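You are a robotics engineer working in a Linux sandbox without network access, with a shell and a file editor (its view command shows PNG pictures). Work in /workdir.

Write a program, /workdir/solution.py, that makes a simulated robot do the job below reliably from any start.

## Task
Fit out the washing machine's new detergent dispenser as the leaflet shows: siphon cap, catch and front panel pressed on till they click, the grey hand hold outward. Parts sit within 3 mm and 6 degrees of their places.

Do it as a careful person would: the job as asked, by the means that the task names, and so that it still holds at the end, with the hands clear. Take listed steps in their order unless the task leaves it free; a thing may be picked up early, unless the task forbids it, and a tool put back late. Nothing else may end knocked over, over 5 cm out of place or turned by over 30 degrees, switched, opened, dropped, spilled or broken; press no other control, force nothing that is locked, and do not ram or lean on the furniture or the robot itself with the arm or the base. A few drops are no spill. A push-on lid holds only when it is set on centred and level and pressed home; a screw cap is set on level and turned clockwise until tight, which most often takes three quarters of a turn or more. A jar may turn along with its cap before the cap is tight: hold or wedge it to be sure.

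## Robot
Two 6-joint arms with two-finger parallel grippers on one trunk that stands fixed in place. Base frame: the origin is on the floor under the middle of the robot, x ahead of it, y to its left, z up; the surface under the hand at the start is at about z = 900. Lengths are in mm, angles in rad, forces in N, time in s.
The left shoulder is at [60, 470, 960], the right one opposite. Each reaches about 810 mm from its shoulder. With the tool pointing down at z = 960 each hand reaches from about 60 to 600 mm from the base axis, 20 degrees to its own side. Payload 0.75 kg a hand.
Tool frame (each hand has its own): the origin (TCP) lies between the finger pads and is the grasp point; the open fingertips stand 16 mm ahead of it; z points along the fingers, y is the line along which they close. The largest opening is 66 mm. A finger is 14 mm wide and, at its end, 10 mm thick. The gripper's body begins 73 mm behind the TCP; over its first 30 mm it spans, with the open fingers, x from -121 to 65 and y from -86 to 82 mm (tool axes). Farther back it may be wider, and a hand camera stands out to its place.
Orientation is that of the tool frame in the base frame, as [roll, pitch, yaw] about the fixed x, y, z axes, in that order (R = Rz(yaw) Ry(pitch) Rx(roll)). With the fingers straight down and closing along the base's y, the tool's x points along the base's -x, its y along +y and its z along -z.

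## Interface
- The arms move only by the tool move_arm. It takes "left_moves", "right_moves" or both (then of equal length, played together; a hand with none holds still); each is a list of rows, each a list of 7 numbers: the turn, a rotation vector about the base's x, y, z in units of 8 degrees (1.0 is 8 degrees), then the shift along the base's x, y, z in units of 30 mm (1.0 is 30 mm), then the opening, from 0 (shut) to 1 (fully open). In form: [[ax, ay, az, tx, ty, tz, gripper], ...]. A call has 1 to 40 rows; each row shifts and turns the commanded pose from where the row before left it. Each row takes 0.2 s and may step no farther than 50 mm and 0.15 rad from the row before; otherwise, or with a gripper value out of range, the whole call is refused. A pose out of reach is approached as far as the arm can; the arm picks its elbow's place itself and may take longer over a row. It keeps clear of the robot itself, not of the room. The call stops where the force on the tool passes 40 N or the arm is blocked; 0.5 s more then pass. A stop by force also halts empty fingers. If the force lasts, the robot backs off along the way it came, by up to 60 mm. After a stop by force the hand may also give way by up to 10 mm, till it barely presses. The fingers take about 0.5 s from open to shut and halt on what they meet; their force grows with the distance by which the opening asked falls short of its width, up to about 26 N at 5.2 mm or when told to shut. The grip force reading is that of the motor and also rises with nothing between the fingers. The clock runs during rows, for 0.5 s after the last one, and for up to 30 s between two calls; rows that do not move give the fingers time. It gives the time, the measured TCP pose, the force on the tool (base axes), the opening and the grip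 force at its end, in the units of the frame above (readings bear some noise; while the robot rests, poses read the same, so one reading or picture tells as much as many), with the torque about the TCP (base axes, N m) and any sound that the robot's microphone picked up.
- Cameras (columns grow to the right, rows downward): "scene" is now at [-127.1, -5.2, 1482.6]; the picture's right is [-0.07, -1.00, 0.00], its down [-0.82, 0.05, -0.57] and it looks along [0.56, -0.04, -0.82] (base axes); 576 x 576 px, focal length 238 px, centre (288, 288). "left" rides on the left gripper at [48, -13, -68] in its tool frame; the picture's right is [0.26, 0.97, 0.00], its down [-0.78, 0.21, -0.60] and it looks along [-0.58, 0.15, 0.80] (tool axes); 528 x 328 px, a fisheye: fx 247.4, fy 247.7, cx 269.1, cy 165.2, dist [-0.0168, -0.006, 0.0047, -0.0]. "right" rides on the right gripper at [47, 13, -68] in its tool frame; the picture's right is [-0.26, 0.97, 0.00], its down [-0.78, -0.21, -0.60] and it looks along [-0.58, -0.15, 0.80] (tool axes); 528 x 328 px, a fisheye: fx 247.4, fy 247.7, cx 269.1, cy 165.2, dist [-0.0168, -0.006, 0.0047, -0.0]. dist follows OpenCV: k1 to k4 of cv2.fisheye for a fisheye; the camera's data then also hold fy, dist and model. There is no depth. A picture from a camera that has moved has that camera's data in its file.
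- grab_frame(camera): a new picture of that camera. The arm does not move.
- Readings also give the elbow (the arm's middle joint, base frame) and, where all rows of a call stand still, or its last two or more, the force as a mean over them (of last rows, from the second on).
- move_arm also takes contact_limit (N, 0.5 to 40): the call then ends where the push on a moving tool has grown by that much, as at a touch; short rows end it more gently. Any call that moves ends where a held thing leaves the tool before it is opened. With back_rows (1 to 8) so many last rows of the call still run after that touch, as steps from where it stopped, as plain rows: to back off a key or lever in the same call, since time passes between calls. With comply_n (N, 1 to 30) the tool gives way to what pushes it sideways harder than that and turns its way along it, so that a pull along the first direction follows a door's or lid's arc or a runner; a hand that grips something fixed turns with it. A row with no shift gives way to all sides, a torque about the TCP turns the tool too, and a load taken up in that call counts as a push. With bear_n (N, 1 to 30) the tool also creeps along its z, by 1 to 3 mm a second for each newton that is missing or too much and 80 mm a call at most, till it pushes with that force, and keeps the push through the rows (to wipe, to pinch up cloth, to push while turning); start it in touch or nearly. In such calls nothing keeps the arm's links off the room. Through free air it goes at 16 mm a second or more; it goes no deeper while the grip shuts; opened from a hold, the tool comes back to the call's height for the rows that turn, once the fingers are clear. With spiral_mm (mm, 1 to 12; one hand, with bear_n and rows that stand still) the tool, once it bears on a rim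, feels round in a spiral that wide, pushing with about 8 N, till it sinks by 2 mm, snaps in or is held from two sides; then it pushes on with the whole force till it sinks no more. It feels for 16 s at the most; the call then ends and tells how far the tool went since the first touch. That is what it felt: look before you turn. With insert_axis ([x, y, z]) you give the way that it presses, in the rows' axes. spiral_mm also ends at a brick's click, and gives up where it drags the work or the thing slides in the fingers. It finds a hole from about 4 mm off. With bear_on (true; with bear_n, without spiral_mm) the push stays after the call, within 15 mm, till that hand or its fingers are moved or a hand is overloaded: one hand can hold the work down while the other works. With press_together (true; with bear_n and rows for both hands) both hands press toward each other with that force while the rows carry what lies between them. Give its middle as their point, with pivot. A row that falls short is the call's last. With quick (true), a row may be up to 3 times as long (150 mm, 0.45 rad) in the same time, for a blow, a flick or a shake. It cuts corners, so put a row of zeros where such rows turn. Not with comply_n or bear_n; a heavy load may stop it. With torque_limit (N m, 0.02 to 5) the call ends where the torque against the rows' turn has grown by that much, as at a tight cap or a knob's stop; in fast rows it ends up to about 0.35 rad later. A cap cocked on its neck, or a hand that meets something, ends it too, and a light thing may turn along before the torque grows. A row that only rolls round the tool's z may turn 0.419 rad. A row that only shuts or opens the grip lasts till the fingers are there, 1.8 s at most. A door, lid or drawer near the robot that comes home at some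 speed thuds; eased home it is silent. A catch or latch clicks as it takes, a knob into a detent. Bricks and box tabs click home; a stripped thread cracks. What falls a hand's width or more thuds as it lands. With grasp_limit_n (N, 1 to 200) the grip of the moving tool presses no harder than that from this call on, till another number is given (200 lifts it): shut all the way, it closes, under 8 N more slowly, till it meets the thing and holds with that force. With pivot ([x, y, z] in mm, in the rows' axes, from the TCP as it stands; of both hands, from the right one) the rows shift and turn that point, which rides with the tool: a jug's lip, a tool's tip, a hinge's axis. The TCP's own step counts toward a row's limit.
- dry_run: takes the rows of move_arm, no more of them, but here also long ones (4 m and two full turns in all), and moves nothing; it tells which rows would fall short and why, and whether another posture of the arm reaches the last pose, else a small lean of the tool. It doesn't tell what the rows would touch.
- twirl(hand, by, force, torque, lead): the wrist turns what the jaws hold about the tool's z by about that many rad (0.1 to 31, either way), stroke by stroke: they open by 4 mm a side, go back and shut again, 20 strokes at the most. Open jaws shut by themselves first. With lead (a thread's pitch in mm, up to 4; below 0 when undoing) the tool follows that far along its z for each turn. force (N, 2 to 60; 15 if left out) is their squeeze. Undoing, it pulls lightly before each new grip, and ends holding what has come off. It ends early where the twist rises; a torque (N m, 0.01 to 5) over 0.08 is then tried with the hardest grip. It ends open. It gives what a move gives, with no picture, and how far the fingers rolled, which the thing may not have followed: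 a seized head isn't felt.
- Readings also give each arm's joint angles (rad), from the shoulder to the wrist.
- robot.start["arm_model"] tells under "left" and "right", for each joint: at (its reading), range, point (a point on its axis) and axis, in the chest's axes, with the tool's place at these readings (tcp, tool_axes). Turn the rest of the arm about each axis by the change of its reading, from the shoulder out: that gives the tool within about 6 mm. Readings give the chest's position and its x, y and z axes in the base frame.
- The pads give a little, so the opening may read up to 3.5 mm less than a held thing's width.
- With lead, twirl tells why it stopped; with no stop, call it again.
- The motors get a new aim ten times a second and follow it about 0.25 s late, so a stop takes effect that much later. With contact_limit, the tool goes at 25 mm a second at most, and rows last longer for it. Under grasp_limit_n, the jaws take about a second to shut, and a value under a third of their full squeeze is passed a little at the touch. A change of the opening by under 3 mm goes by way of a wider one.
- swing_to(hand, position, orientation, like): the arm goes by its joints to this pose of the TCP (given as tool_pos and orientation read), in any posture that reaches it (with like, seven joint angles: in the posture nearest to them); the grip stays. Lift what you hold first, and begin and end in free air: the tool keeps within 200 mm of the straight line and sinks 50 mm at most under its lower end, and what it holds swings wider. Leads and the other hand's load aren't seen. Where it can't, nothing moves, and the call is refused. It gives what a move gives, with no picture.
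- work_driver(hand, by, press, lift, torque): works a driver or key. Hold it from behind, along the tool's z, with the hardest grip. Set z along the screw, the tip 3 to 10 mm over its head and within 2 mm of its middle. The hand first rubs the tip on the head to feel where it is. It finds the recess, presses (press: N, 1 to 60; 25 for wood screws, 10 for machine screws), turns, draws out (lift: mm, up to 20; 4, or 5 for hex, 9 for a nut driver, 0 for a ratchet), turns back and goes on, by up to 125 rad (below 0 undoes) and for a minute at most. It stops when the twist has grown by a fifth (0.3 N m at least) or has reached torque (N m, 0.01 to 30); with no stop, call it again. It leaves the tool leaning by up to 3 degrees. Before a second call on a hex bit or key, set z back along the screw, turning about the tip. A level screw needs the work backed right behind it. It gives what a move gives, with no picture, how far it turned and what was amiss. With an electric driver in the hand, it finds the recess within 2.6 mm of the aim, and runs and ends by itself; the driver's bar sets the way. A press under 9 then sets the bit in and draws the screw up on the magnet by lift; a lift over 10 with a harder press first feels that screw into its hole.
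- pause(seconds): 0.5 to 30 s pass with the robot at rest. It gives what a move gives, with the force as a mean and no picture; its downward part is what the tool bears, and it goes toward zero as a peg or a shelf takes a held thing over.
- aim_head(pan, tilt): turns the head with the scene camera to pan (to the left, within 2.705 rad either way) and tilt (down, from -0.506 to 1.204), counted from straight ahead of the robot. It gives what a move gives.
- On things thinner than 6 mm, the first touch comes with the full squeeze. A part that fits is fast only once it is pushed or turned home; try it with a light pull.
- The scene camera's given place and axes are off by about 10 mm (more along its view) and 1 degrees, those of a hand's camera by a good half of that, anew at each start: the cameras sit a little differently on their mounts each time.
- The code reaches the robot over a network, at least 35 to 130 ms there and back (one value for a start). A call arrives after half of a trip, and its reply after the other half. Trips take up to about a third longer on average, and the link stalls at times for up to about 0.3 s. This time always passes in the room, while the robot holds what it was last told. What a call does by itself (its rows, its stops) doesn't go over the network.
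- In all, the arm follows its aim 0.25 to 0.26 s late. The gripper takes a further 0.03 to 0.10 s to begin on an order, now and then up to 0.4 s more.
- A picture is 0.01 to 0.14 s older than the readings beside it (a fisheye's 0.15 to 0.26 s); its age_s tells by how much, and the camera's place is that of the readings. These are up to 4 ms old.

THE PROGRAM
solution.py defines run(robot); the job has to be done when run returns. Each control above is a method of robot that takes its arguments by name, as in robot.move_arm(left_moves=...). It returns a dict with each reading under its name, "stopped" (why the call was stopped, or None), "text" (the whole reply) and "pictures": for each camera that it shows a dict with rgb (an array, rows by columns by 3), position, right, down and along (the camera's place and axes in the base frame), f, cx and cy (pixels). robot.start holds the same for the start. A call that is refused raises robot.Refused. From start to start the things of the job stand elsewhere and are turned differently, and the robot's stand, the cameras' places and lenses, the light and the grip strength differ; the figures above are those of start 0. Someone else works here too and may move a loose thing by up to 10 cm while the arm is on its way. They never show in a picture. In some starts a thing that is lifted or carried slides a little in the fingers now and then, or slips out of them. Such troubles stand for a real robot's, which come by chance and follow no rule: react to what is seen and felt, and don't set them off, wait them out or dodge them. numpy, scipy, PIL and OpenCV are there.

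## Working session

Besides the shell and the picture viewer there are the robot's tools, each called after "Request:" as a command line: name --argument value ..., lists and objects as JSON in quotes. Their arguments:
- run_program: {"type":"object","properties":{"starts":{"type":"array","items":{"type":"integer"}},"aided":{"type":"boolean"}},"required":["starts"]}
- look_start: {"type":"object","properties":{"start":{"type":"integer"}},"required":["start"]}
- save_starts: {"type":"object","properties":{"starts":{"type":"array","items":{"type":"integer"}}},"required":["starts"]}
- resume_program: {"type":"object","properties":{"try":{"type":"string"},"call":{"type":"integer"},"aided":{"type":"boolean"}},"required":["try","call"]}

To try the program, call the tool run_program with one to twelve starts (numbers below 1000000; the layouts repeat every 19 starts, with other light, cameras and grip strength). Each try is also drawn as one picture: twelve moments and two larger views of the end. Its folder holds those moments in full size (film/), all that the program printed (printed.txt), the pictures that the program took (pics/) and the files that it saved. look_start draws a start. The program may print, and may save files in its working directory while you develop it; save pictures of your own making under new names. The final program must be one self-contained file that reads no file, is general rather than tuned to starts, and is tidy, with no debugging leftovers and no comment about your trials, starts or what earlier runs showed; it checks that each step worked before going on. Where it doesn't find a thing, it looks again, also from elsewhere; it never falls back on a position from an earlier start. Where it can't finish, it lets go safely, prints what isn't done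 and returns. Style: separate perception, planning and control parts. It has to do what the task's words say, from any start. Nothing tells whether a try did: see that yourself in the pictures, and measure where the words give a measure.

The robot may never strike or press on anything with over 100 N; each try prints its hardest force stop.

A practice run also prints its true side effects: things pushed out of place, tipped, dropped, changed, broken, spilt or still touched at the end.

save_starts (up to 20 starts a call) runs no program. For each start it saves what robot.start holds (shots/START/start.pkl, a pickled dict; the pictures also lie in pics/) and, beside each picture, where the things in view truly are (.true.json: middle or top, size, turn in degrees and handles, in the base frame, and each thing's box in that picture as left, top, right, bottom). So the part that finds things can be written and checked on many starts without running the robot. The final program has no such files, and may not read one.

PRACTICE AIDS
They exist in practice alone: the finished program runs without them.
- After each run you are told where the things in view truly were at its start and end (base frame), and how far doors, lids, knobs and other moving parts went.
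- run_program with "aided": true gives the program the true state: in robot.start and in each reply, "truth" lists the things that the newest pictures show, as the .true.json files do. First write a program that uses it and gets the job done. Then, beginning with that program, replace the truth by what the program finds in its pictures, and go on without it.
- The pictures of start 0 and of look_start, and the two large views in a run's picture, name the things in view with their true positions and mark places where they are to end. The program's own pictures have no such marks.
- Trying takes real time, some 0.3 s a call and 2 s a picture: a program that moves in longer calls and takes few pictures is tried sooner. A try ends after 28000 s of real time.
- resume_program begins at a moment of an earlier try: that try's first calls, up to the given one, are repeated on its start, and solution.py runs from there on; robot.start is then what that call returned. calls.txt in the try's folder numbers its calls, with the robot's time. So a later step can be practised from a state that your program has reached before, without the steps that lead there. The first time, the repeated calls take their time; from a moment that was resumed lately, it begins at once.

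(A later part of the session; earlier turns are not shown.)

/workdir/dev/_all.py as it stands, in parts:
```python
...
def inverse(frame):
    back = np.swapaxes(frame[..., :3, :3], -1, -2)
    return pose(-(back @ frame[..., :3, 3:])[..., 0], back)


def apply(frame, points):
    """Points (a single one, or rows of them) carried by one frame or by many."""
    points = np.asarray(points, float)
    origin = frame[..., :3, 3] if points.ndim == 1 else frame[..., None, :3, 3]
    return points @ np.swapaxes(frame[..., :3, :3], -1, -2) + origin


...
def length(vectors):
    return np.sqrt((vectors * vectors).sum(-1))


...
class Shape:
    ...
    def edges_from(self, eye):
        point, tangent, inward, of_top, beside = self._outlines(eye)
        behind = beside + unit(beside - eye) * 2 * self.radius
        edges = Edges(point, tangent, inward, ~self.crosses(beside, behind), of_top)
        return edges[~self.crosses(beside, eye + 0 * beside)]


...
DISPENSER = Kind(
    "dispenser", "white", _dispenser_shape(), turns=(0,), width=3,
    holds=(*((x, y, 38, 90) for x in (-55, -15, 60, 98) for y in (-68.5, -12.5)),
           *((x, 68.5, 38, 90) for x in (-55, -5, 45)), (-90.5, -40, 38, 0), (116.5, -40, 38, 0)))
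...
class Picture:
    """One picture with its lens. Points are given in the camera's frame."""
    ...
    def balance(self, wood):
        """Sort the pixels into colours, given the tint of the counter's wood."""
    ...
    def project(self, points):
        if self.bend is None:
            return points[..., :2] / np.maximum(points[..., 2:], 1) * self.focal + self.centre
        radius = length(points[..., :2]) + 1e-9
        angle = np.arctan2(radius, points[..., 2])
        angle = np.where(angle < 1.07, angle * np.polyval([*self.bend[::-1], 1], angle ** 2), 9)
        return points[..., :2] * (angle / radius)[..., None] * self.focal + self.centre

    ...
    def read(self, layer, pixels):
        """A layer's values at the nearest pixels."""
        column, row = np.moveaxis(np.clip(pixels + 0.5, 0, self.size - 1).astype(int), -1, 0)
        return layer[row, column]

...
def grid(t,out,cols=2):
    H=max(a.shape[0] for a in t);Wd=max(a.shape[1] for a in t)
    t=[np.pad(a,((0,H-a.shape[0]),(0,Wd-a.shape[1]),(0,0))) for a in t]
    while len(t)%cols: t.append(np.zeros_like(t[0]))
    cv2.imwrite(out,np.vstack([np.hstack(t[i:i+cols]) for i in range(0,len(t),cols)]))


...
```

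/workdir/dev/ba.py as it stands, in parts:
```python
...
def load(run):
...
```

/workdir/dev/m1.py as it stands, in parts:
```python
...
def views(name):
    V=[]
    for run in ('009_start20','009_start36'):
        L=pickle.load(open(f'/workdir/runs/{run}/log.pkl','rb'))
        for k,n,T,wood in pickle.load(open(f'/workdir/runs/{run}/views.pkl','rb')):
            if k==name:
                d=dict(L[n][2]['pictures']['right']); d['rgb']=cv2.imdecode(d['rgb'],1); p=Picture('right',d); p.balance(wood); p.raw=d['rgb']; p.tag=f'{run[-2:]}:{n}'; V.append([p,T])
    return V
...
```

```bash
cd /workdir; cat src/i_arms.py src/j_skills.py src/k_hands.py; cat dev/job3.py dev/job5.py
```

```text
# =============================================================================
# Control: the arms
# =============================================================================
FRICTION = np.array([3.5, 18, 6, 3, 5, 7]) * 1e-3  # how far each joint trails its command
STIFFNESS = np.array([60, 135, 230, 20, 45, 10]) * 1e3  # N mm for each rad
ROW_SHIFT, ROW_TURN, MOST_ROWS = 30.0, 8 * DEG, 40


class Arms:
    """Moves the soft arms, commanding each joint ahead by what its friction will hold back."""

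    def __init__(self, robot, world):
        self.robot, self.world = robot, world
        self.command = dict(world.reading)
        self.sag = {hand: np.zeros(6) for hand in HANDS}
        self.grip = {hand: min(1.0, world.opening[hand] / FULLY_OPEN) for hand in HANDS}
        self.reply = robot.start

    def joints(self, hand):
        return joints_for(hand, self.world.reading[hand])

    def _call(self, hand, steps, **options):
        rows = [[*map(float, np.r_[step[3:] / ROW_TURN, step[:3] / ROW_SHIFT]), self.grip[hand]]
                for step in steps]
        self.reply = self.robot.move_arm(**{f"{hand}_moves": rows}, **options)
        self.world.feel(self.reply)
        for step in steps:
            self.command[hand] = nudged(self.command[hand], step)
        if self.reply["stopped"] or "out of reach" in self.reply["text"]:
            self.command[hand] = tool_at(hand, self.joints(hand) + self.sag[hand])
            return False
        return True

    def drive(self, hand, aims, pace, rest=1, **options):
        """Command these joint angles in turn, at so many mm a row; False if it was stopped."""
        start, steps = joints_for(hand, self.command[hand]), []
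        for aim in aims:
            tools = tool_at(hand, np.linspace(start, aim, 9))
            longest = np.max([(length(step[:3]) / pace, length(step[3:]) / min(0.13, pace / 150))
                              for step in map(step_between, tools, tools[1:])])
            tools = tool_at(hand, np.linspace(start, aim, 2 + int(8 * longest)))
            steps += map(step_between, tools, tools[1:])
            start = aim
        steps += [np.zeros(6)] * rest
        return all(self._call(hand, steps[first:first + MOST_ROWS], **options)
                   for first in range(0, len(steps), MOST_ROWS))

    def follow(self, hand, way, pace=35.0, free=True, **options):
        """Go through joint angles, given as the arm reads them."""
        before = now = self.joints(hand)
        lead, aims = joints_for(hand, self.command[hand]) - now - self.sag[hand], []
        for joints in way:
            lead = np.where(np.abs(joints - now) > 7e-4, FRICTION * np.sign(joints - now), lead)
            aims.append(joints + lead + self.sag[hand])
            now = joints
        went = self.drive(hand, aims, pace, **options)
        if went and free:
            moved = np.abs(self.joints(hand) - before) > 1e-3
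            self.sag[hand] += 0.7 * moved * (way[-1] - self.joints(hand))
        return went

    def travel(self, hand, way, pace=35.0):
        """Go along a planned way of true joint angles."""
        return self.follow(hand, way[1:] - self.world.belief["joints", hand], pace)

    def move(self, hand, tools, pace=15.0, **options):
        """Bring the tool truly through these poses, on straight lines."""
        start, way = self.world.tool(hand), []
        for tool in tools:
            way += list(between(start, tool, 2 + int(length(tool[:3, 3] - start[:3, 3]) / 20))[1:])
            start = tool
        return self.follow(hand, [joints_for(hand, self.world.reading_for(hand, tool))
                                  for tool in way], pace, **options)

    def miss(self, hand, goal, point=PAD):
        """How far a point that rides with the tool is from its goal, sideways and in height,
        and by what angle the tool is off."""
        tool = self.world.tool(hand)
        shift = apply(tool, point) - apply(goal, point)
        return length(shift[:2]), shift[2], length(step_between(goal, tool)[3:])

    def settle(self, hand, goal, point=PAD, sideways=0.8, height=2.0, tries=5):
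        """Move to a pose and correct till the tool rests there."""
        for _ in range(tries):
            aside, over, angle = self.miss(hand, goal, point)
            if aside < sideways and abs(over) < height and angle < 1.2 * DEG:
                return True
            self.move(hand, [goal], pace=10.0)
        return self.miss(hand, goal, point)[0] < 2 * sideways

    def push(self, hand, force, **options):
        """Command each joint so far beyond where it is that the tool pushes with this force."""
        joints = self.joints(hand)
        torque = jacobian(hand, joints)[:3].T @ force
        lead = torque / STIFFNESS + FRICTION * np.tanh(torque / STIFFNESS / FRICTION)
        return self.drive(hand, [joints + self.sag[hand] + lead], pace=8.0, **options)

    def open_to(self, hand, opening):
        self.grip[hand] = float(np.clip(opening / FULLY_OPEN, 0, 1))
        self._call(hand, [np.zeros(6)] * 3)


# =============================================================================
# Control: looking and handling
# =============================================================================
class Setback(Exception):
    """A step did not go as planned; the job goes on from a fresh look."""


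class Eyes:
    """Takes the pictures, and moves arms and head for them."""

    def __init__(self, robot, world, arms):
        self.robot, self.world, self.arms = robot, world, arms
        self.overview, self.counter = None, None

    def picture(self, camera):
        return self.world.develop(camera, self.robot.grab_frame(camera=camera)["pictures"][camera])

    def obstacles(self, hand, **options):
        return Obstacles(self.world, self.counter, hand, **options)

    def go(self, hand, joints, pace=35.0):
        """Travel to true joint angles by a clear way."""
        for _ in range(3):
            way = find_way(self.obstacles(hand), joints_for(hand, self.world.tool(hand)), joints)
            if way is None:
                break
            if self.arms.travel(hand, way, pace):
                return
        raise Setback(f"the {hand} hand found no clear way")

    def park(self, hand):
        goal = parked(hand, self.arms.joints(hand))
        if length(goal - self.arms.joints(hand)) > 0.15:
            self.go(hand, goal)

    def first_look(self):
        """Draw both arms straight back, out of the head's view, and look the counter over."""
        for hand in HANDS:
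            joints = self.arms.joints(hand)
            self.arms.follow(hand, [drawn_in(hand, joints), parked(hand, joints)])
        self.world.feel(self.robot.aim_head(pan=0.0, tilt=0.85))
        self.look_over()

    def look_over(self):
        """Look for every thing with the head's camera and map the counter."""
        world, self.overview = self.world, self.picture("scene")
        for kind in KINDS:
            if kind not in world.things:
                world.find(self.overview, kind)
        self.counter = Counter(world, self.overview)

    def look(self, hand):
        """Take a picture with a hand and update every loose thing that it shows."""
        world, picture = self.world, self.picture(hand)
        for kind in KINDS:
            if kind not in world.things:
                world.find(picture, kind)
            elif world.in_sight(picture, kind) > 0.5:
                world.locate(picture, kind)
        return picture

    def confirm(self, hand, *kinds):
        """Look closely at things that should be about where they are believed to be."""
        world, picture = self.world, self.picture(hand)
        for kind in kinds:
            if not world.track(picture, kind):
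                world.things[kind].seen = 0
                raise Setback(f"the {kind} is not where it was")

    def view(self, hand, points, distances, rises, margin=WAY_MARGIN, cost_of=lambda eyes: 0):
        """Bring a hand's camera to where it sees these points; False if it can't."""
        way = find_view(self.world, self.obstacles(hand), points, cost_of, distances, rises, margin)
        return way is not None and self.arms.travel(hand, way)

    def survey(self):
        """Look closely at every thing that was so far only seen from afar."""
        world = self.world
        rough = {kind: world.place(kind) for kind, thing in world.things.items() if not thing.seen}
        for kind in KINDS:
            for rises in ((55, 65), (40, 75)):
                if kind not in world.things or world.things[kind].seen:
                    break
                points = apply(world.place(kind), kind.shape.balls[:, :3])
                hand = min(HANDS, key=lambda hand: length(points.mean(0) - SHOULDER[hand]))
                if self.view(hand, points, (200, 240, 280), rises, margin=40):
                    self.look(hand)
        world.adjust_scene(self.overview, rough)
        self.counter = Counter(world, self.overview)


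class Hands:
    """Takes things, and draws them along, sets them down or fits them."""

    def __init__(self, world, arms, eyes):
        self.world, self.arms, self.eyes = world, arms, eyes

    def carry_out(self, move):
        self.eyes.park(OTHER[move.hand])
        self.take(move)
        if move.kind is DISPENSER:
            self.drag(move)
        else:
            self.lift(move)
            (self.fit if move.fits else self.set_down)(move)

    def take(self, move):
        world, arms, hand, kind = self.world, self.arms, move.hand, move.kind
        planned = tool = world.place(kind) @ move.grip
        arms.open_to(hand, kind.width + SLACK)
        for rise in (75, HOVER):
            self.eyes.go(hand, overhead(hand, tool, rise))
            self.eyes.confirm(hand, kind)
            tool = world.place(kind) @ move.grip
            if length(step_between(planned, tool) * (1, 1, 1, 100, 100, 100)) > 35:
                raise Setback(f"the {kind} has been moved")
        arms.settle(hand, shifted(tool, 20 * Z), sideways=1.5)
        if not arms.settle(hand, tool, sideways=1.2, height=1.5):
            raise Setback(f"the hand did not get to the {kind}")
        self.eyes.confirm(hand, kind)
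        arms.open_to(hand, 0)
        say('closed', world.opening[hand], arms.reply[f'{hand}_gripper_force'])
        world.attach(kind, hand, move.grip)

    def lift(self, move):
        hand = move.hand
        self.arms.move(hand, [shifted(self.world.tool(hand), HOVER * Z)], pace=8.0)
        self.eyes.confirm(hand, move.kind)

    def let_go(self, move):
        hand, arms = move.hand, self.arms
        arms.push(hand, 0 * Z)
        arms.open_to(hand, move.kind.width + RELEASE)
        self.world.detach(move.kind)
        arms.move(hand, [shifted(self.world.tool(hand), HOVER * Z)], pace=8.0)

    def drag(self, move):
        world, hand = self.world, move.hand
        way = slide(world.place(DISPENSER), move.goal)
        tools = shifted(way @ inverse(world.local(DISPENSER)), -1.5 * Z)
        self.arms.move(hand, tools[1:], pace=12.0, free=False)
        self.let_go(move)
        self.eyes.confirm(hand, DISPENSER)

    def set_down(self, move):
        world, hand, kind = self.world, move.hand, move.kind
        self.eyes.go(hand, overhead(hand, move.goal @ inverse(world.local(kind)), HOVER), pace=25.0)
        self.eyes.confirm(hand, kind)
        tool = move.goal @ inverse(world.local(kind))
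        self.arms.settle(hand, shifted(tool, 10 * Z), sideways=3)
        self.arms.move(hand, [shifted(tool, -4 * Z)], pace=5.0, free=False)
        self.let_go(move)
        self.eyes.confirm(hand, kind)

    def _over_seat(self, move, rise):
        """The tool's pose with the held part so far over its seat."""
        return (self.world.place(DISPENSER) @ shifted(move.goal, rise * Z)
                @ inverse(self.world.local(move.kind)))

    def align(self, move):
        world, arms, hand, kind = self.world, self.arms, move.hand, move.kind
        self.eyes.go(hand, overhead(hand, self._over_seat(move, kind.entry), 35), pace=25.0)
        self.eyes.confirm(hand, DISPENSER, kind)
        for rise in (14, 5, 4, 4, 4):
            foot = world.local(kind)[:3, 3]
            arms.settle(hand, self._over_seat(move, kind.entry + rise), foot, sideways=0.7)
            self.eyes.confirm(hand, DISPENSER, kind)
            miss = arms.miss(hand, self._over_seat(move, kind.entry + rise), foot)
            say('miss', np.array(miss) * (1, 1, 57))
            if rise < 10 and miss[0] < 0.9:
                break

    def fit(self, move):
        world, arms, hand, kind = self.world, self.arms, move.hand, move.kind
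        self.align(move)

        def tell(what):
            e = step_between(move.goal, inverse(world.place(DISPENSER)) @ world.place(kind)) * K6
            say(what, e, 'F', np.array(arms.reply[f'{hand}_contact_force']), world.opening[hand])
        tell('aligned')
        for rise in (kind.entry - 6, 4, -3):
            arms.move(hand, [self._over_seat(move, rise)], pace=4.0, free=False)
            tell(f'rise {rise}')
            if rise > 4:
                pic = self.eyes.picture(hand); world.track(pic, DISPENSER); world.track(pic, kind); tell('seen')
        for force in (5, 10, 15, 20, 25) if kind.clicks else (4,):
            went = arms.push(hand, -force * Z)
            tell(f'push {force}')
            if not went or 'click' in arms.reply['text']:
                break
        arms.push(hand, 0 * Z)
        tell('eased')
        pic = self.eyes.picture(hand); world.track(pic, DISPENSER); world.track(pic, kind); tell('seen')
        arms.open_to(hand, kind.width + RELEASE)
        world.put(kind, DISPENSER, move.goal, spread(2, 3 * DEG))
        world.loosen(DISPENSER, spread((2, 2, 0), (0, 0, DEG)))
        arms.move(hand, [shifted(world.tool(hand), HOVER * Z)], pace=8.0)
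        pic = self.eyes.picture(hand); world.locate(pic, DISPENSER); world.track(pic, kind)
        say('SEATED', kind, step_between(move.goal, world.local(kind)) * K6)


def job(robot):
    world=World(robot.start); arms=Arms(robot,world); eyes=Eyes(robot,world,arms); hands=Hands(world,arms,eyes)
    for h in HANDS: world.develop(h,robot.start['pictures'][h])
    eyes.first_look(); eyes.survey(); say('edge',eyes.counter.edge)
    planner=Planner(world,eyes.counter.edge); parts=list(PARTS)
    for _ in range(12):
        if not parts: break
        m=planner.next_move(eyes.counter,parts)
        say('MOVE',m.kind,m.hand,'fits' if m.fits else '',m.goal[:2,3],round(yaw_of(m.goal)/DEG),'lean',round(np.arccos(-m.grip[2,2])/DEG))
        hands.carry_out(m)
        if m.fits: parts.remove(m.kind)
        eyes.survey()
    for h in HANDS: eyes.park(h)
def job(robot):
    world=World(robot.start); arms=Arms(robot,world); eyes=Eyes(robot,world,arms); data=[]
    for h in HANDS: world.develop(h,robot.start['pictures'][h])
    eyes.first_look(); kind=DISPENSER
    eyes.view('left',apply(world.place(kind),kind.shape.balls[:,:3]),(240,280),(55,65),margin=40); eyes.look('left')
    for spot in ((85,35,42),(-107,0,20),(33,-40,42),(-33,13,35)):
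        mid=apply(world.place(kind),spot); pts=mid+np.random.default_rng(0).normal(0,12,(20,3)); used=[]
        for rises in ((30,40),(30,40),(45,55),(45,55),(45,55),(70,80))[::1 if abs(spot[0])>50 else 2]:
            def cost(e):
                d=unit((e-mid)); c=length(e-mid)/100
                for u in used: c=c+3*np.exp(-(length(d-u)/0.6)**2)
                return c
            if not eyes.view('left',pts,(130,150,175,200),rises,margin=15,cost_of=cost): continue
            pic=eyes.picture('left'); n=REC.n
            if not world.locate(pic,kind): continue
            used.append(unit(world.camera('left')[:3,3]-mid))
            data.append((spot,n,inverse(world.camera('left'))@world.place(kind),world._wood_tint(pic),inverse(world.camera('left'))@world.tool('left')))
    pickle.dump(data,open('views.pkl','wb'))
```

```bash
cd /workdir; cat dev/harness.py dev/build.py dev/replay.py dev/m2.py dev/core.py; ls runs
```

```text
# ---- dev harness
import pickle,time,traceback,json
np.set_printoptions(suppress=True,precision=1,linewidth=190)
class Recorder:
    def __init__(s,robot):
        s.robot=robot; s.Refused=robot.Refused; s.start=robot.start; s.log=[('start',{},s.slim(robot.start))]; s.truth={t['name']:t for t in robot.start.get('truth',[])}; s.last=robot.start; s.n=0; s.fresh=[]
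    def slim(s,r):
        r=dict(r)
        if 'pictures' in r: r['pictures']={c:{**p,'rgb':cv2.imencode('.png',p['rgb'],[cv2.IMWRITE_PNG_COMPRESSION,1])[1]} for c,p in r['pictures'].items()}
        return r
    def note(s,name,r):
        if name=='grab_frame': s.fresh=r.get('truth',[]); s.truth.update({t['name']:t for t in s.fresh})
        else:
            s.last=r; extra=[l for l in r['text'].split('\n') if not l.startswith(('time_s','left_','right_','chest','head pan','left joints allow','right joints allow'))]
            if extra or r['stopped']: say('!!',r['stopped'],extra)
    def __getattr__(s,name):
        def call(**k):
            r=getattr(s.robot,name)(**k); s.log.append((name,k,s.slim(r))); s.n+=1; s.note(name,r)
            return r
        return call
REC=None; OUT=None; EVENTS=[]; PICS=None
def say(*a):
    text=' '.join(' '.join(str(x).split()) for x in a).replace('[ ','[')
    if DEPTH[0]==0 and not text.startswith('!!'): EVENTS.append((REC.n,'say',[text],{}))
    print(f"[{REC.n} t={REC.last['time_s']:.0f}]",text,file=OUT,flush=True)
DEPTH=[0]
def _enc(a):
    if isinstance(a,Kind): return ('K',a.name)
    if isinstance(a,Picture): return ('P',a.name,a.n)
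    if isinstance(a,dict) and ('rgb' in a or 'time_s' in a): return ('R',)
    if isinstance(a,dict): return ('D',[(_enc(k),v) for k,v in a.items()])
    return ('V',a)
def _hook():
    track0=World.track
    def track(self,picture,kind,*a,**k):
        m0=World._match; got=[]
        def m(self,*a,**k): r=m0(self,*a,**k); got.append(r); return r
        World._match=m
        try: ok=track0(self,picture,kind,*a,**k)
        finally: World._match=m0
        g,pr,sl,ma=got[-1]; e=tr_err(self,REC.fresh,kind) if REC.fresh else None
        if e is not None and kind is not DISPENSER and self.things[kind].parent is not None and tr_of(REC.fresh,DISPENSER) and length((self.place(kind)-self.place(DISPENSER))[:2,3])<150: e=f'{e} rel {e-tr_err(self,REC.fresh,DISPENSER)}'
        say(f'see {picture.name[0]} {kind.name[:5]} {"ok" if ok else "NO"} q={ma.quality:.2f} s={ma.surprise:.0f} n={ma.count} d={length(ma.place[:3,3]):.0f}',*([] if e is None else ['err',e]),*(['step',step_between(g,ma.place)*K6] if ma.surprise>8 else []))
        if PICS is not None: PICS(self,picture,kind,ma)
        return ok
    World.track=track
    def wrap(name):
        f=getattr(World,name)
        def g(self,*a,**k):
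            if DEPTH[0]==0: EVENTS.append((REC.n,name,[_enc(x) for x in a],k))
            DEPTH[0]+=1
            try: r=f(self,*a,**k)
            finally: DEPTH[0]-=1
            if name=='develop': r.n=REC.n
            return r
        setattr(World,name,g)
    for name in ('__init__','feel','develop','track','locate','find','put','attach','detach','loosen','adjust_scene','seat','forget','follow_held','find_fallen','recheck'):
        if hasattr(World,name): wrap(name)
def run(robot):
    global REC,OUT
    OUT=open('log.txt','w'); REC=Recorder(robot); _hook(); t=time.process_time()
    try: job(REC)
    except Exception: print(''.join(traceback.format_exc().split('\n')[-8:])[-500:]); traceback.print_exc(file=OUT)
    print('cpu',round(time.process_time()-t))
    pickle.dump(REC.log,open('log.pkl','wb')); pickle.dump(EVENTS,open('events.pkl','wb'))
import glob,sys
src=''.join(open(f).read() for f in sorted(glob.glob('/workdir/src/*.py')))
if len(sys.argv)==1: out=src.rstrip()+'\n'
else:
    out=src.replace('def run(robot)','def job(robot)')+'\nimport sys,glob\n'+open('/workdir/dev/tools.py').read()+'\n'+open('/workdir/dev/harness.py').read()
    if sys.argv[1]!='dev': out+=open(sys.argv[1]).read()
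open('/workdir/solution.py','w').write(out); compile(out,'s','exec'); print(len(out.split('\n')),'lines')
"""replay.py RUN [-p a,b,c (calls to draw)] [-l last] [-z zoom box] [-x extra.py]: feeds recorded events to the present perception."""
import sys,glob
args=sys.argv[1:]; RUN='/workdir/runs/'+args[0]; opt=lambda k,d=None: args[args.index(k)+1] if k in args else d
src=''.join(open(f).read() for f in sorted(glob.glob('/workdir/src/*.py')))
src=src.replace('def run(robot)','def job(robot)')+'\nimport sys,glob\n'+open('/workdir/dev/tools.py').read()+'\n'+open('/workdir/dev/harness.py').read()
open('/workdir/dev/_all.py','w').write(src); exec(compile(src,'/workdir/dev/_all.py','exec'))
def fat(r):
    r=dict(r)
    if 'pictures' in r: r['pictures']={c:{**p,'rgb':cv2.imdecode(p['rgb'],1)} for c,p in r['pictures'].items()}
    return r
L=pickle.load(open(RUN+'/log.pkl','rb')); EV=pickle.load(open(RUN+'/events.pkl','rb'))
DRAW=[int(x) for x in opt('-p','').split(',') if x]; LAST=int(opt('-l',max(DRAW,default=10**6))); ims={}
def PICS(W,pic,kind,ma):
    if REC.n in DRAW:
        sc=float(opt('-s',2.6)); im=overlay(W,pic,sc,flip=False); b=[int(int(v)*sc) for v in opt('-b','120,0,400,260').split(',')]; im=im[b[1]:b[3],b[0]:b[2]].copy()
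        cv2.putText(im,f'{REC.n} {kind} q={ma.quality:.2f}',(4,16),0,.55,(0,255,255),2); ims[REC.n]=im
class Fake: Refused=RuntimeError; start=fat(L[0][2])
Recorder.slim=lambda s,r:None; REC=Recorder(Fake); _hook(); BY={k.name:k for k in (*KINDS,STAND)}; P={}; W=World.__new__(World)
def dec(a,first):
    if a[0]=='K': return BY[a[1]]
    if a[0]=='P': return P[a[1],a[2]]
    if a[0]=='R': r=fat(L[REC.n][2]); return r['pictures'][first] if isinstance(first,str) else r
    if a[0]=='D': return {dec(k,None):v for k,v in a[1]}
    return a[1]
if opt('-x'): exec(open(opt('-x')).read())
for n,name,a,k in EV:
    if n>LAST: break
    while REC.n<n: REC.n+=1; REC.note(L[REC.n][0],L[REC.n][2])
    if name=='say': say('#',a[0]); continue
    a=[dec(x,a[0][1] if name=='develop' else None) for x in a]
    if name in('track','locate') and a[1] not in W.things: continue
    r=getattr(W,name)(*a,**k)
    if name=='develop': P[r.name,r.n]=r
if ims: grid(list(ims.values()),'/workdir/view/a.png',int(opt('-c',3 if len(ims)>4 else 2)))
if 'after' in globals(): after()
__name__='x'; exec(open('/workdir/dev/m1.py').read())
M={'fla':(FLAP,dict(t=1.5,w=26,h=40,tt=5,tw=14,r=2),lambda t,w,h,tt,tw,r:Shape([(-t,t,-w,w,0,h,0.3),(-tt,tt,-tw,tw,h-.5,60,r)]),('w',)),
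   'cat':(CATCH,dict(a=9.5,b=7.5,h=18,c=17,d=8.5,r=1.2,H=22),lambda a,b,h,c,d,r,H:Shape([(-a,a,-b,b,0,h+1,0.3),(-c,c,-d,d,h,H,r)]),('c',)),
   'cov':(COVER,dict(a=40,b=23,h=4,c=15,d=5,r=2,r0=0.7,H=28),lambda a,b,h,c,d,r,r0,H:Shape([(-a,a,-b,b,0,h,r0),(-c,c,-d,d,1,H,r)]),('a',)),
   'sip':(CAP,dict(R=9,r=1.5,H=52),lambda R,r,H:Shape(cylinders=[(0,0,R,0,H,r)]),('H',)),
   'fro':(PANEL,dict(a=9,b=80,H=68,r0=.7,c=17,d=50,z0=44,z1=60,r=2.5),lambda a,b,H,r0,c,d,z0,z1,r:Shape([(-a,a,-b,b,0,H,r0),(-c,-8,-d,d,z0,z1,r)],spacing=2.5),('b',))}
kind,P,make,fixed=M[sys.argv[1]]; V=views(kind.name)
if kind is CATCH: V=V[:6]
def edges(p,T,shape):
    e=shape.edges_from(inverse(T)[:3,3]); eye=inverse(T)[:3,3]
    if kind is FLAP: e=e[~STAND.shape.crosses(e.point+6*Z,eye+6*Z+0*e.point,1.5)]
    return e[p.read(p.shade,p.project(apply(T,e.point)))>0.22]
PR=spread(5,4*DEG)
for v in V: v[1]=match_shape(v[0],lambda T:edges(v[0],T,make(**P)),kind.colour,v[1],PR).place
def score(P,keep=False):
    sh=make(**P); out=[]
    for v in V:
        e=edges(v[0],v[1],sh); m=fit_edges(v[0],e,kind.colour,v[1],PR,v[1],(1.0,0.7))
        pr=Probe(v[0],e,kind.colour,m.place,2)
        if pr.count<8: continue
        out.append(max((pr.likelihood(np.r_[np.zeros(6),s],0.5).max(1)*np.where(pr.telling,1,.4)).sum()/np.where(pr.telling,1,.4).sum() for s in (0,)))
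        if keep: v[1]=m.place
    return np.mean(out)
for step in (1,.5,.25,.25,.12):
    best=score(P,True); best=score(P)
    for n in P:
        if n in fixed: continue
        for d in (step,-step):
            while P[n]+d>=0:
                s=score({**P,n:P[n]+d})
                if s<=best+1e-4: break
                best=s; P[n]+=d
    print(sys.argv[1],round(best,3),{k:round(v,2) for k,v in P.items()})
grid([crop(p,T,make(**P),300) for p,T in V],f'/workdir/view/m_{sys.argv[1]}.png',6)
import glob,pickle,json,time,sys,os
exec(compile(''.join(open(f).read() for f in sorted(glob.glob('/workdir/src/*.py'))),'/workdir/dev/_all.py','exec'))
open('/workdir/dev/_all.py','w').write(''.join(open(f).read() for f in sorted(glob.glob('/workdir/src/*.py'))))
exec(open('/workdir/dev/tools.py').read())
002_start1
003_start0
004_start6
005_start3
006_start0
006_start5
007_start0
007_start1
007_start10
007_start11
007_start13
007_start14
007_start17
007_start18
007_start2
007_start5
007_start7
007_start9
008_start1
009_start20
009_start36
010_start1
011_start29
011_start8
```

```bash
cd /workdir; cat dev/tools.py dev/m1.py dev/crop.py; cat runs/011_start8/log.txt | head -50; ls runs/011_start8; tail -60 runs/010_start1/log.txt
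```

```text
np.set_printoptions(suppress=True,precision=2,linewidth=190)
K6=np.array([1,1,1,57.3,57.3,57.3])
TN={DISPENSER:'white detergent',PANEL:'front panel',COVER:'softener cover',CATCH:'release catch',FLAP:'liquid flap',CAP:'siphon cap',STAND:'flap stand'}
def tr_of(T,kind):
    for t in T:
        if TN[kind] in t['name']: return t
def tr_pose(t,kind):
    if 'yaw' not in t: return None
    return pose([*t['centre'][:2],t['foot_top_z'][0]],about(Z,t['yaw']*DEG))@pose((4,0,0) if kind is PANEL else (0,0,0))
def tr_err(W,T,kind):
    t=tr_of(T,kind)
    if t is None or kind not in W.things: return None
    a,b=tr_pose(t,kind),W.place(kind); per=360/len(kind.turns); dy=((yaw_of(b)-yaw_of(a))/DEG+per/2)%per-per/2
    return np.r_[b[:3,3]-a[:3,3],0 if kind is CAP else dy]
def shot_things(n):
    T={}
    for f in glob.glob(f'/workdir/shots/{n}/pics/*.true.json'):
        for t in json.load(open(f))['things']: T[t['name']]=t
    return list(T.values())
COLS={DISPENSER:(0,0,255),PANEL:(0,140,255),STAND:(0,255,255)}
def overlay(W,pic,sc=2,flip=None,raw=None,text=''):
    rgb=pic.rgb if raw is None else raw
    im=cv2.resize(np.ascontiguousarray(rgb[:,:,::-1]).clip(0,255).astype(np.uint8),None,fx=sc,fy=sc,interpolation=cv2.INTER_CUBIC); cam=W.camera(pic.name)
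    def dots(uv,col):
        for u in uv[pic.shows(uv,0)]: cv2.circle(im,(int(round((u[0]+.5)*sc-.5)),int(round((u[1]+.5)*sc-.5))),0 if sc<2.5 else 1,col,-1)
    for k in W.things:
        T=inverse(cam)@W.place(k); e=k.shape.edges_from(inverse(T)[:3,3]); P=apply(T,e.point); P=P[~W.hidden(pic.name,cam[:3,3],apply(cam,P),k)]
        dots(pic.project(P),COLS.get(k,(0,255,255) if k is COVER else (0,0,255)))
    for h in HANDS: dots(pic.project(apply(inverse(cam)@W.tool(h),finger_edges(W.opening[h]).point[::2])),(0,255,0))
    if flip if flip is not None else (pic.name!='scene' and cam[2,1]>0): im=np.ascontiguousarray(im[::-1,::-1])
    cv2.putText(im,text,(4,16),0,.55,(0,0,0),3); cv2.putText(im,text,(4,16),0,.55,(0,255,255),1); return im
def grid(t,out,cols=2):
    H=max(a.shape[0] for a in t);Wd=max(a.shape[1] for a in t)
    t=[np.pad(a,((0,H-a.shape[0]),(0,Wd-a.shape[1]),(0,0))) for a in t]
    while len(t)%cols: t.append(np.zeros_like(t[0]))
    cv2.imwrite(out,np.vstack([np.hstack(t[i:i+cols]) for i in range(0,len(t),cols)]))
exec(open('/workdir/dev/core.py').read())
def views(name):
    V=[]
    for run in ('009_start20','009_start36'):
        L=pickle.load(open(f'/workdir/runs/{run}/log.pkl','rb'))
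        for k,n,T,wood in pickle.load(open(f'/workdir/runs/{run}/views.pkl','rb')):
            if k==name:
                d=dict(L[n][2]['pictures']['right']); d['rgb']=cv2.imdecode(d['rgb'],1); p=Picture('right',d); p.balance(wood); p.raw=d['rgb']; p.tag=f'{run[-2:]}:{n}'; V.append([p,T])
    return V
def crop(p,T,shape,size=400,dots=True):
    uv=p.project(apply(T,shape.corners)); c=(uv.min(0)+uv.max(0))/2; sc=size/((uv.max(0)-uv.min(0)).max()+14); M=np.array([[sc,0,size/2-sc*c[0]],[0,sc,size/2-sc*c[1]]])
    if inverse(T)[2,1]>0: M=-M+[[0,0,size],[0,0,size]]
    im=cv2.warpAffine(np.ascontiguousarray(p.raw[:,:,::-1]),M,(size,size),flags=cv2.INTER_CUBIC)
    if dots:
        for u in p.project(apply(T,shape.edges_from(inverse(T)[:3,3]).point))@M[:,:2].T+M[:,2]: cv2.circle(im,tuple(np.rint(u).astype(int)),1,(0,0,255),-1)
    cv2.putText(im,p.tag,(4,16),0,.5,(0,255,255),1); return im
if __name__=='__main__':
    ims=[]
    for k in PARTS:
        if k.name[:3] in sys.argv[1:]: ims+=[crop(p,T,k.shape,300) for p,T in views(k.name)]
    grid(ims,'/workdir/view/a.png',6)
"""crop.py RUN:call[,call] ... [-s scale] [-b x0,y0,x1,y1]: raw crops"""
import sys,pickle,cv2,numpy as np
a=sys.argv[1:]; sc=float(a[a.index('-s')+1]) if '-s' in a else 3; box=list(map(int,a[a.index('-b')+1].split(','))) if '-b' in a else [150,30,390,300]; cols=int(a[a.index('-c')+1]) if '-c' in a else 3
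t=[]
for it in [x for x in a if ':' in x]:
    run,calls=it.split(':'); L=pickle.load(open(f'/workdir/runs/{run}/log.pkl','rb'))
    for c in calls.split(','):
        p=list(L[int(c)][2]['pictures'].values())[0]; im=cv2.imdecode(p['rgb'],1)[box[1]:box[3],box[0]:box[2],::-1]
        im=cv2.resize(im,None,fx=sc,fy=sc,interpolation=cv2.INTER_CUBIC); cv2.putText(im,f'{run[4:]}:{c}',(4,16),0,.55,(0,255,255),2); t.append(im)
H=max(x.shape[0] for x in t);W=max(x.shape[1] for x in t); t=[np.pad(x,((0,H-x.shape[0]),(0,W-x.shape[1]),(0,0))) for x in t]
while len(t)%cols: t.append(0*t[0])
cv2.imwrite('/workdir/view/a.png',np.vstack([np.hstack(t[i:i+cols]) for i in range(0,len(t),cols)]))
[4 t=12] see s dispe ok q=0.89 s=0 n=308 d=863 err [5.5 12.9 -0. 1.8]
[4 t=12] see s front ok q=0.93 s=0 n=77 d=836 err [7.4 11.2 -0. 0.9]
[4 t=12] see s cover ok q=0.83 s=0 n=36 d=864 err [12.1 12.9 0. 1. ]
[4 t=12] see s catch NO q=0.48 s=0 n=20 d=750 err [15. 7. 0. 43.7]
[4 t=12] see s sipho ok q=0.80 s=0 n=20 d=840 err [10.5 13. -0. 0. ]
[4 t=12] see s flap ok q=0.67 s=0 n=16 d=918 err [12.5 14.6 0. 2.8]
[6 t=22] see l dispe ok q=0.86 s=7 n=728 d=244 err [10.1 3. 0. 0.4]
[8 t=29] see l dispe ok q=0.88 s=2 n=311 d=118 err [11.7 2.5 0. 1. ]
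[10 t=33] see l dispe ok q=0.87 s=2 n=412 d=171 err [11.1 2.5 0. 1. ]
[12 t=41] see l dispe ok q=0.91 s=2 n=679 d=226 err [11.5 2.1 -0. 1.1]
[14 t=47] see l dispe ok q=0.90 s=1 n=827 d=225 err [11.5 2.2 -0. 1.1]
[16 t=52] see l dispe ok q=0.85 s=1 n=557 d=201 err [11.7 2. -0. 1.2]
[18 t=57] see l dispe ok q=0.87 s=3 n=469 d=203 err [11.3 2.2 0. 1.2]
[20 t=65] see l dispe ok q=0.82 s=1 n=498 d=173 err [11.2 2.2 0. 1.2]
[22 t=70] see l dispe ok q=0.76 s=2 n=632 d=234 err [10.7 2.3 0. 1.3]
[24 t=79] see l dispe ok q=0.82 s=0 n=302 d=139 err [10.7 2.3 0. 1.3]
[26 t=84] see l dispe ok q=0.82 s=1 n=311 d=241 err [10.6 2.4 0. 1.4]
[28 t=89] see l dispe ok q=0.83 s=1 n=242 d=208 err [10.6 2.4 0. 1.4]
[30 t=97] see l dispe ok q=0.82 s=3 n=384 d=166 err [10.3 2.6 0. 1.3]
[32 t=103] see l dispe ok q=0.86 s=1 n=393 d=132 err [10.3 2.6 0. 1.3]
[34 t=108] see l dispe ok q=0.85 s=2 n=669 d=185 err [10.2 2.6 0. 1.4]
[36 t=116] see l dispe ok q=0.87 s=2 n=373 d=169 err [10.1 2.7 0. 1.3]
[38 t=122] see l dispe ok q=0.85 s=1 n=691 d=175 err [10. 2.7 0. 1.3]
[40 t=129] see l dispe ok q=0.84 s=3 n=425 d=144 err [9.9 2.7 0. 1.4]
[42 t=133] see l dispe ok q=0.90 s=1 n=767 d=194 err [10. 2.7 0. 1.4]
calls.txt
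events.pkl
film
film.png
log.pkl
log.txt
pics
printed.txt
solution.py
views.pkl
[57 t=124] see l dispe ok q=0.91 s=1 n=586 d=184 err [6.8 -1. -0. -0.2]
[63 t=130] see l dispe ok q=0.84 s=1 n=509 d=167 err [6.7 -1. -0. -0.2]
[64 t=132] closed 2.5 33.2
[69 t=143] see l dispe ok q=0.88 s=3 n=496 d=184 err [5.4 -1.4 -0. 0.1]
[69 t=143] MOVE flap right fits [33. -40.5] 180 lean 0
[73 t=155] see r flap ok q=0.84 s=1 n=89 d=200 err [2.9 -1.2 -0.3 -0.2]
[75 t=157] see r flap ok q=0.86 s=1 n=93 d=166 err [3.1 -1.3 -0.3 -0.2]
[78 t=160] see r flap ok q=0.84 s=2 n=94 d=137 err [3.3 -1.4 -0.4 -0.2]
[79 t=161] closed 9.0 33.2
[81 t=164] see r flap ok q=0.74 s=0 n=104 d=136 err [2.8 -1.2 -0.5 -0.3]
[83 t=167] see r dispe ok q=0.89 s=2 n=708 d=223 err [4.3 -1. 0. 0.1]
[83 t=167] see r flap ok q=0.72 s=1 n=104 d=136 err [4.8 -1.7 -1.8 0.2] rel [0.5 -0.6 -1.8 0.1]
[89 t=173] see r dispe ok q=0.93 s=0 n=651 d=208 err [4.2 -1.1 0. 0.1]
[89 t=173] see r flap ok q=0.73 s=0 n=104 d=136 err [4.8 -1.6 -2.4 -0.1] rel [0.7 -0.5 -2.4 -0.2]
[89 t=173] miss [1.4 -1.3 0.7]
[94 t=178] see r dispe ok q=0.93 s=0 n=627 d=199 err [4.1 -1.1 0. 0.1]
[94 t=178] see r flap ok q=0.74 s=0 n=102 d=136 err [5.1 -0.8 -2.2 0. ] rel [1. 0.2 -2.2 -0. ]
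[94 t=178] miss [0.1 -2.1 0.4]
[94 t=178] aligned [0.1 0.1 44.9 0.1 -0.4 -0. ] F [-1.2 -2.1 4.4] 9.0
[95 t=179] rise 36 [0.4 1.3 37.2 0. -0. 0.1] F [1.6 2.1 7. ] 9.0
[96 t=179] see r dispe ok q=0.93 s=0 n=590 d=192 err [4.1 -1. 0. 0.1]
[96 t=179] see r flap ok q=0.73 s=1 n=95 d=137 err [5.1 -1.4 -2. 0.1] rel [1. -0.4 -2.1 -0. ]
[96 t=179] seen [0.7 1. 37.1 -0.1 -0.1 -0. ] F [1.6 2.1 7. ] 9.0
[97 t=183] rise 4 [-0.8 -0.6 5.4 0.1 0.3 -0.5] F [1.3 1.4 5.9] 9.0
[98 t=184] rise -3 [0.1 -0.6 -1.3 0.2 0.2 0.3] F [-0.3 0.5 8.6] 9.0
[99 t=185] push 4 [0.2 -0.7 -1.4 0.2 0.1 0.2] F [4.1 3.1 10.1] 9.0
[100 t=186] eased [0.2 -0.8 -1.2 0.2 0.1 0.2] F [2.7 4.7 -0.5] 9.0
[101 t=186] see r dispe ok q=0.90 s=4 n=490 d=160 err [4.6 -1.1 0. -0. ]
[101 t=186] see r flap ok q=0.76 s=0 n=44 d=136 err [6.6 -1.2 -2.5 0.5] rel [2. -0.1 -2.6 0.5]
[101 t=186] seen [0.4 0.9 -1.5 0.1 0. 0.5] F [2.7 4.7 -0.5] 9.0
[104 t=190] see r dispe ok q=0.94 s=0 n=569 d=187 err [4.4 -1.2 0.1 -0.1]
[104 t=190] see r flap ok q=0.86 s=1 n=69 d=167 err [5.6 -1.4 -2.5 0. ] rel [1.1 -0.2 -2.6 0.1]
[104 t=190] SEATED flap [0.6 0.1 -1.5 -0.2 -0.3 0.1]
[104 t=190] MOVE siphon cap right fits [81. 13.2] -30 lean 0
[107 t=197] see r sipho ok q=0.71 s=1 n=92 d=196 err [3.2 -2.3 0.1 0. ]
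[109 t=198] see r sipho ok q=0.67 s=1 n=104 d=156 err [3.2 -2.2 0.2 0. ]
[112 t=202] see r sipho ok q=0.64 s=0 n=104 d=128 err [3.2 -2.2 0.2 0. ]
[113 t=204] closed 17.8 32.8
[115 t=206] see r sipho ok q=0.58 s=1 n=88 d=127 err [2.9 -1.6 0.3 0. ]
[117 t=214] see r dispe ok q=0.85 s=1 n=461 d=227 err [4.3 -1.7 -0. -0.2]
[117 t=214] see r sipho NO q=0.48 s=0 n=89 d=127 err [4.2 -2.6 2.3 0. ] rel [-0.1 -0.9 2.3 0.2]
Traceback (most recent call last):
  File "solution.py", line 1847, in run
    try: job(REC)
         ~~~^^^^^
  File "solution.py", line 1860, in job
    hands.carry_out(m)
    ~~~~~~~~~~~~~~~^^^
  File "solution.py", line 1649, in carry_out
    (self.fit if move.fits else self.set_down)(move)
    ~~~~~~~~~~~~~~~~~~~~~~~~~~~~~~~~~~~~~~~~~~^^^^^^
  File "solution.py", line 1719, in fit
    self.align(move)
    ~~~~~~~~~~^^^^^^
  File "solution.py", line 1707, in align
    self.eyes.confirm(hand, DISPENSER, kind)
    ~~~~~~~~~~~~~~~~~^^^^^^^^^^^^^^^^^^^^^^^
  File "solution.py", line 1613, in confirm
    raise Setback(f"the {kind} is not where it was")
<run_path>.Setback: the siphon cap is not where it was
```

```bash
cd /workdir; cat > dev/d1.py <<'EOF'
exec(open('/workdir/dev/core.py').read())
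def dviews():
    V=[]
    for run in ('011_start8','011_start29'):
        L=pickle.load(open(f'/workdir/runs/{run}/log.pkl','rb'))
        for spot,n,T,wood,tool in pickle.load(open(f'/workdir/runs/{run}/views.pkl','rb')):
            d=dict(L[n][2]['pictures']['left']); d['rgb']=cv2.imdecode(d['rgb'],1); p=Picture('left',d); p.balance(wood); p.raw=d['rgb']; p.tag=f'{run[-2:]}:{n}'; p.spot=spot; p.tool=tool; V.append([p,T])
    return V
def crop(p,T,shape,centre,R,size=400,dots=True):
    c=p.project(apply(T,centre)); sc=size/(2*R*247/length(apply(T,centre))); M=np.array([[sc,0,size/2-sc*c[0]],[0,sc,size/2-sc*c[1]]])
    if inverse(T)[2,1]>0: M=-M+[[0,0,size],[0,0,size]]
    im=cv2.warpAffine(np.ascontiguousarray(p.raw[:,:,::-1]),M,(size,size),flags=cv2.INTER_CUBIC)
    g=im.astype(float); lo,hi=np.percentile(g,(12,99.7)); im=np.uint8(np.clip((g-lo)/(hi-lo)*235+15,0,255))
    if dots:
        for u in p.project(apply(T,shape.edges_from(inverse(T)[:3,3]).point))@M[:,:2].T+M[:,2]: cv2.circle(im,tuple(np.rint(u).astype(int)),1,(0,0,255),-1)
    cv2.putText(im,p.tag,(4,16),0,.5,(0,255,255),1); return im
if __name__=='__main__':
    V=dviews(); x=float(sys.argv[1])
    ims=[crop(p,T,DISPENSER.shape,np.array(p.spot,float),float(sys.argv[2]),400,len(sys.argv)>3) for p,T in V if p.spot[0]==x]
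    grid(ims[:12],'/workdir/view/a.png',4)
EOF
python3 dev/d1.py 85 50 dots
```

```text
(no output)
```

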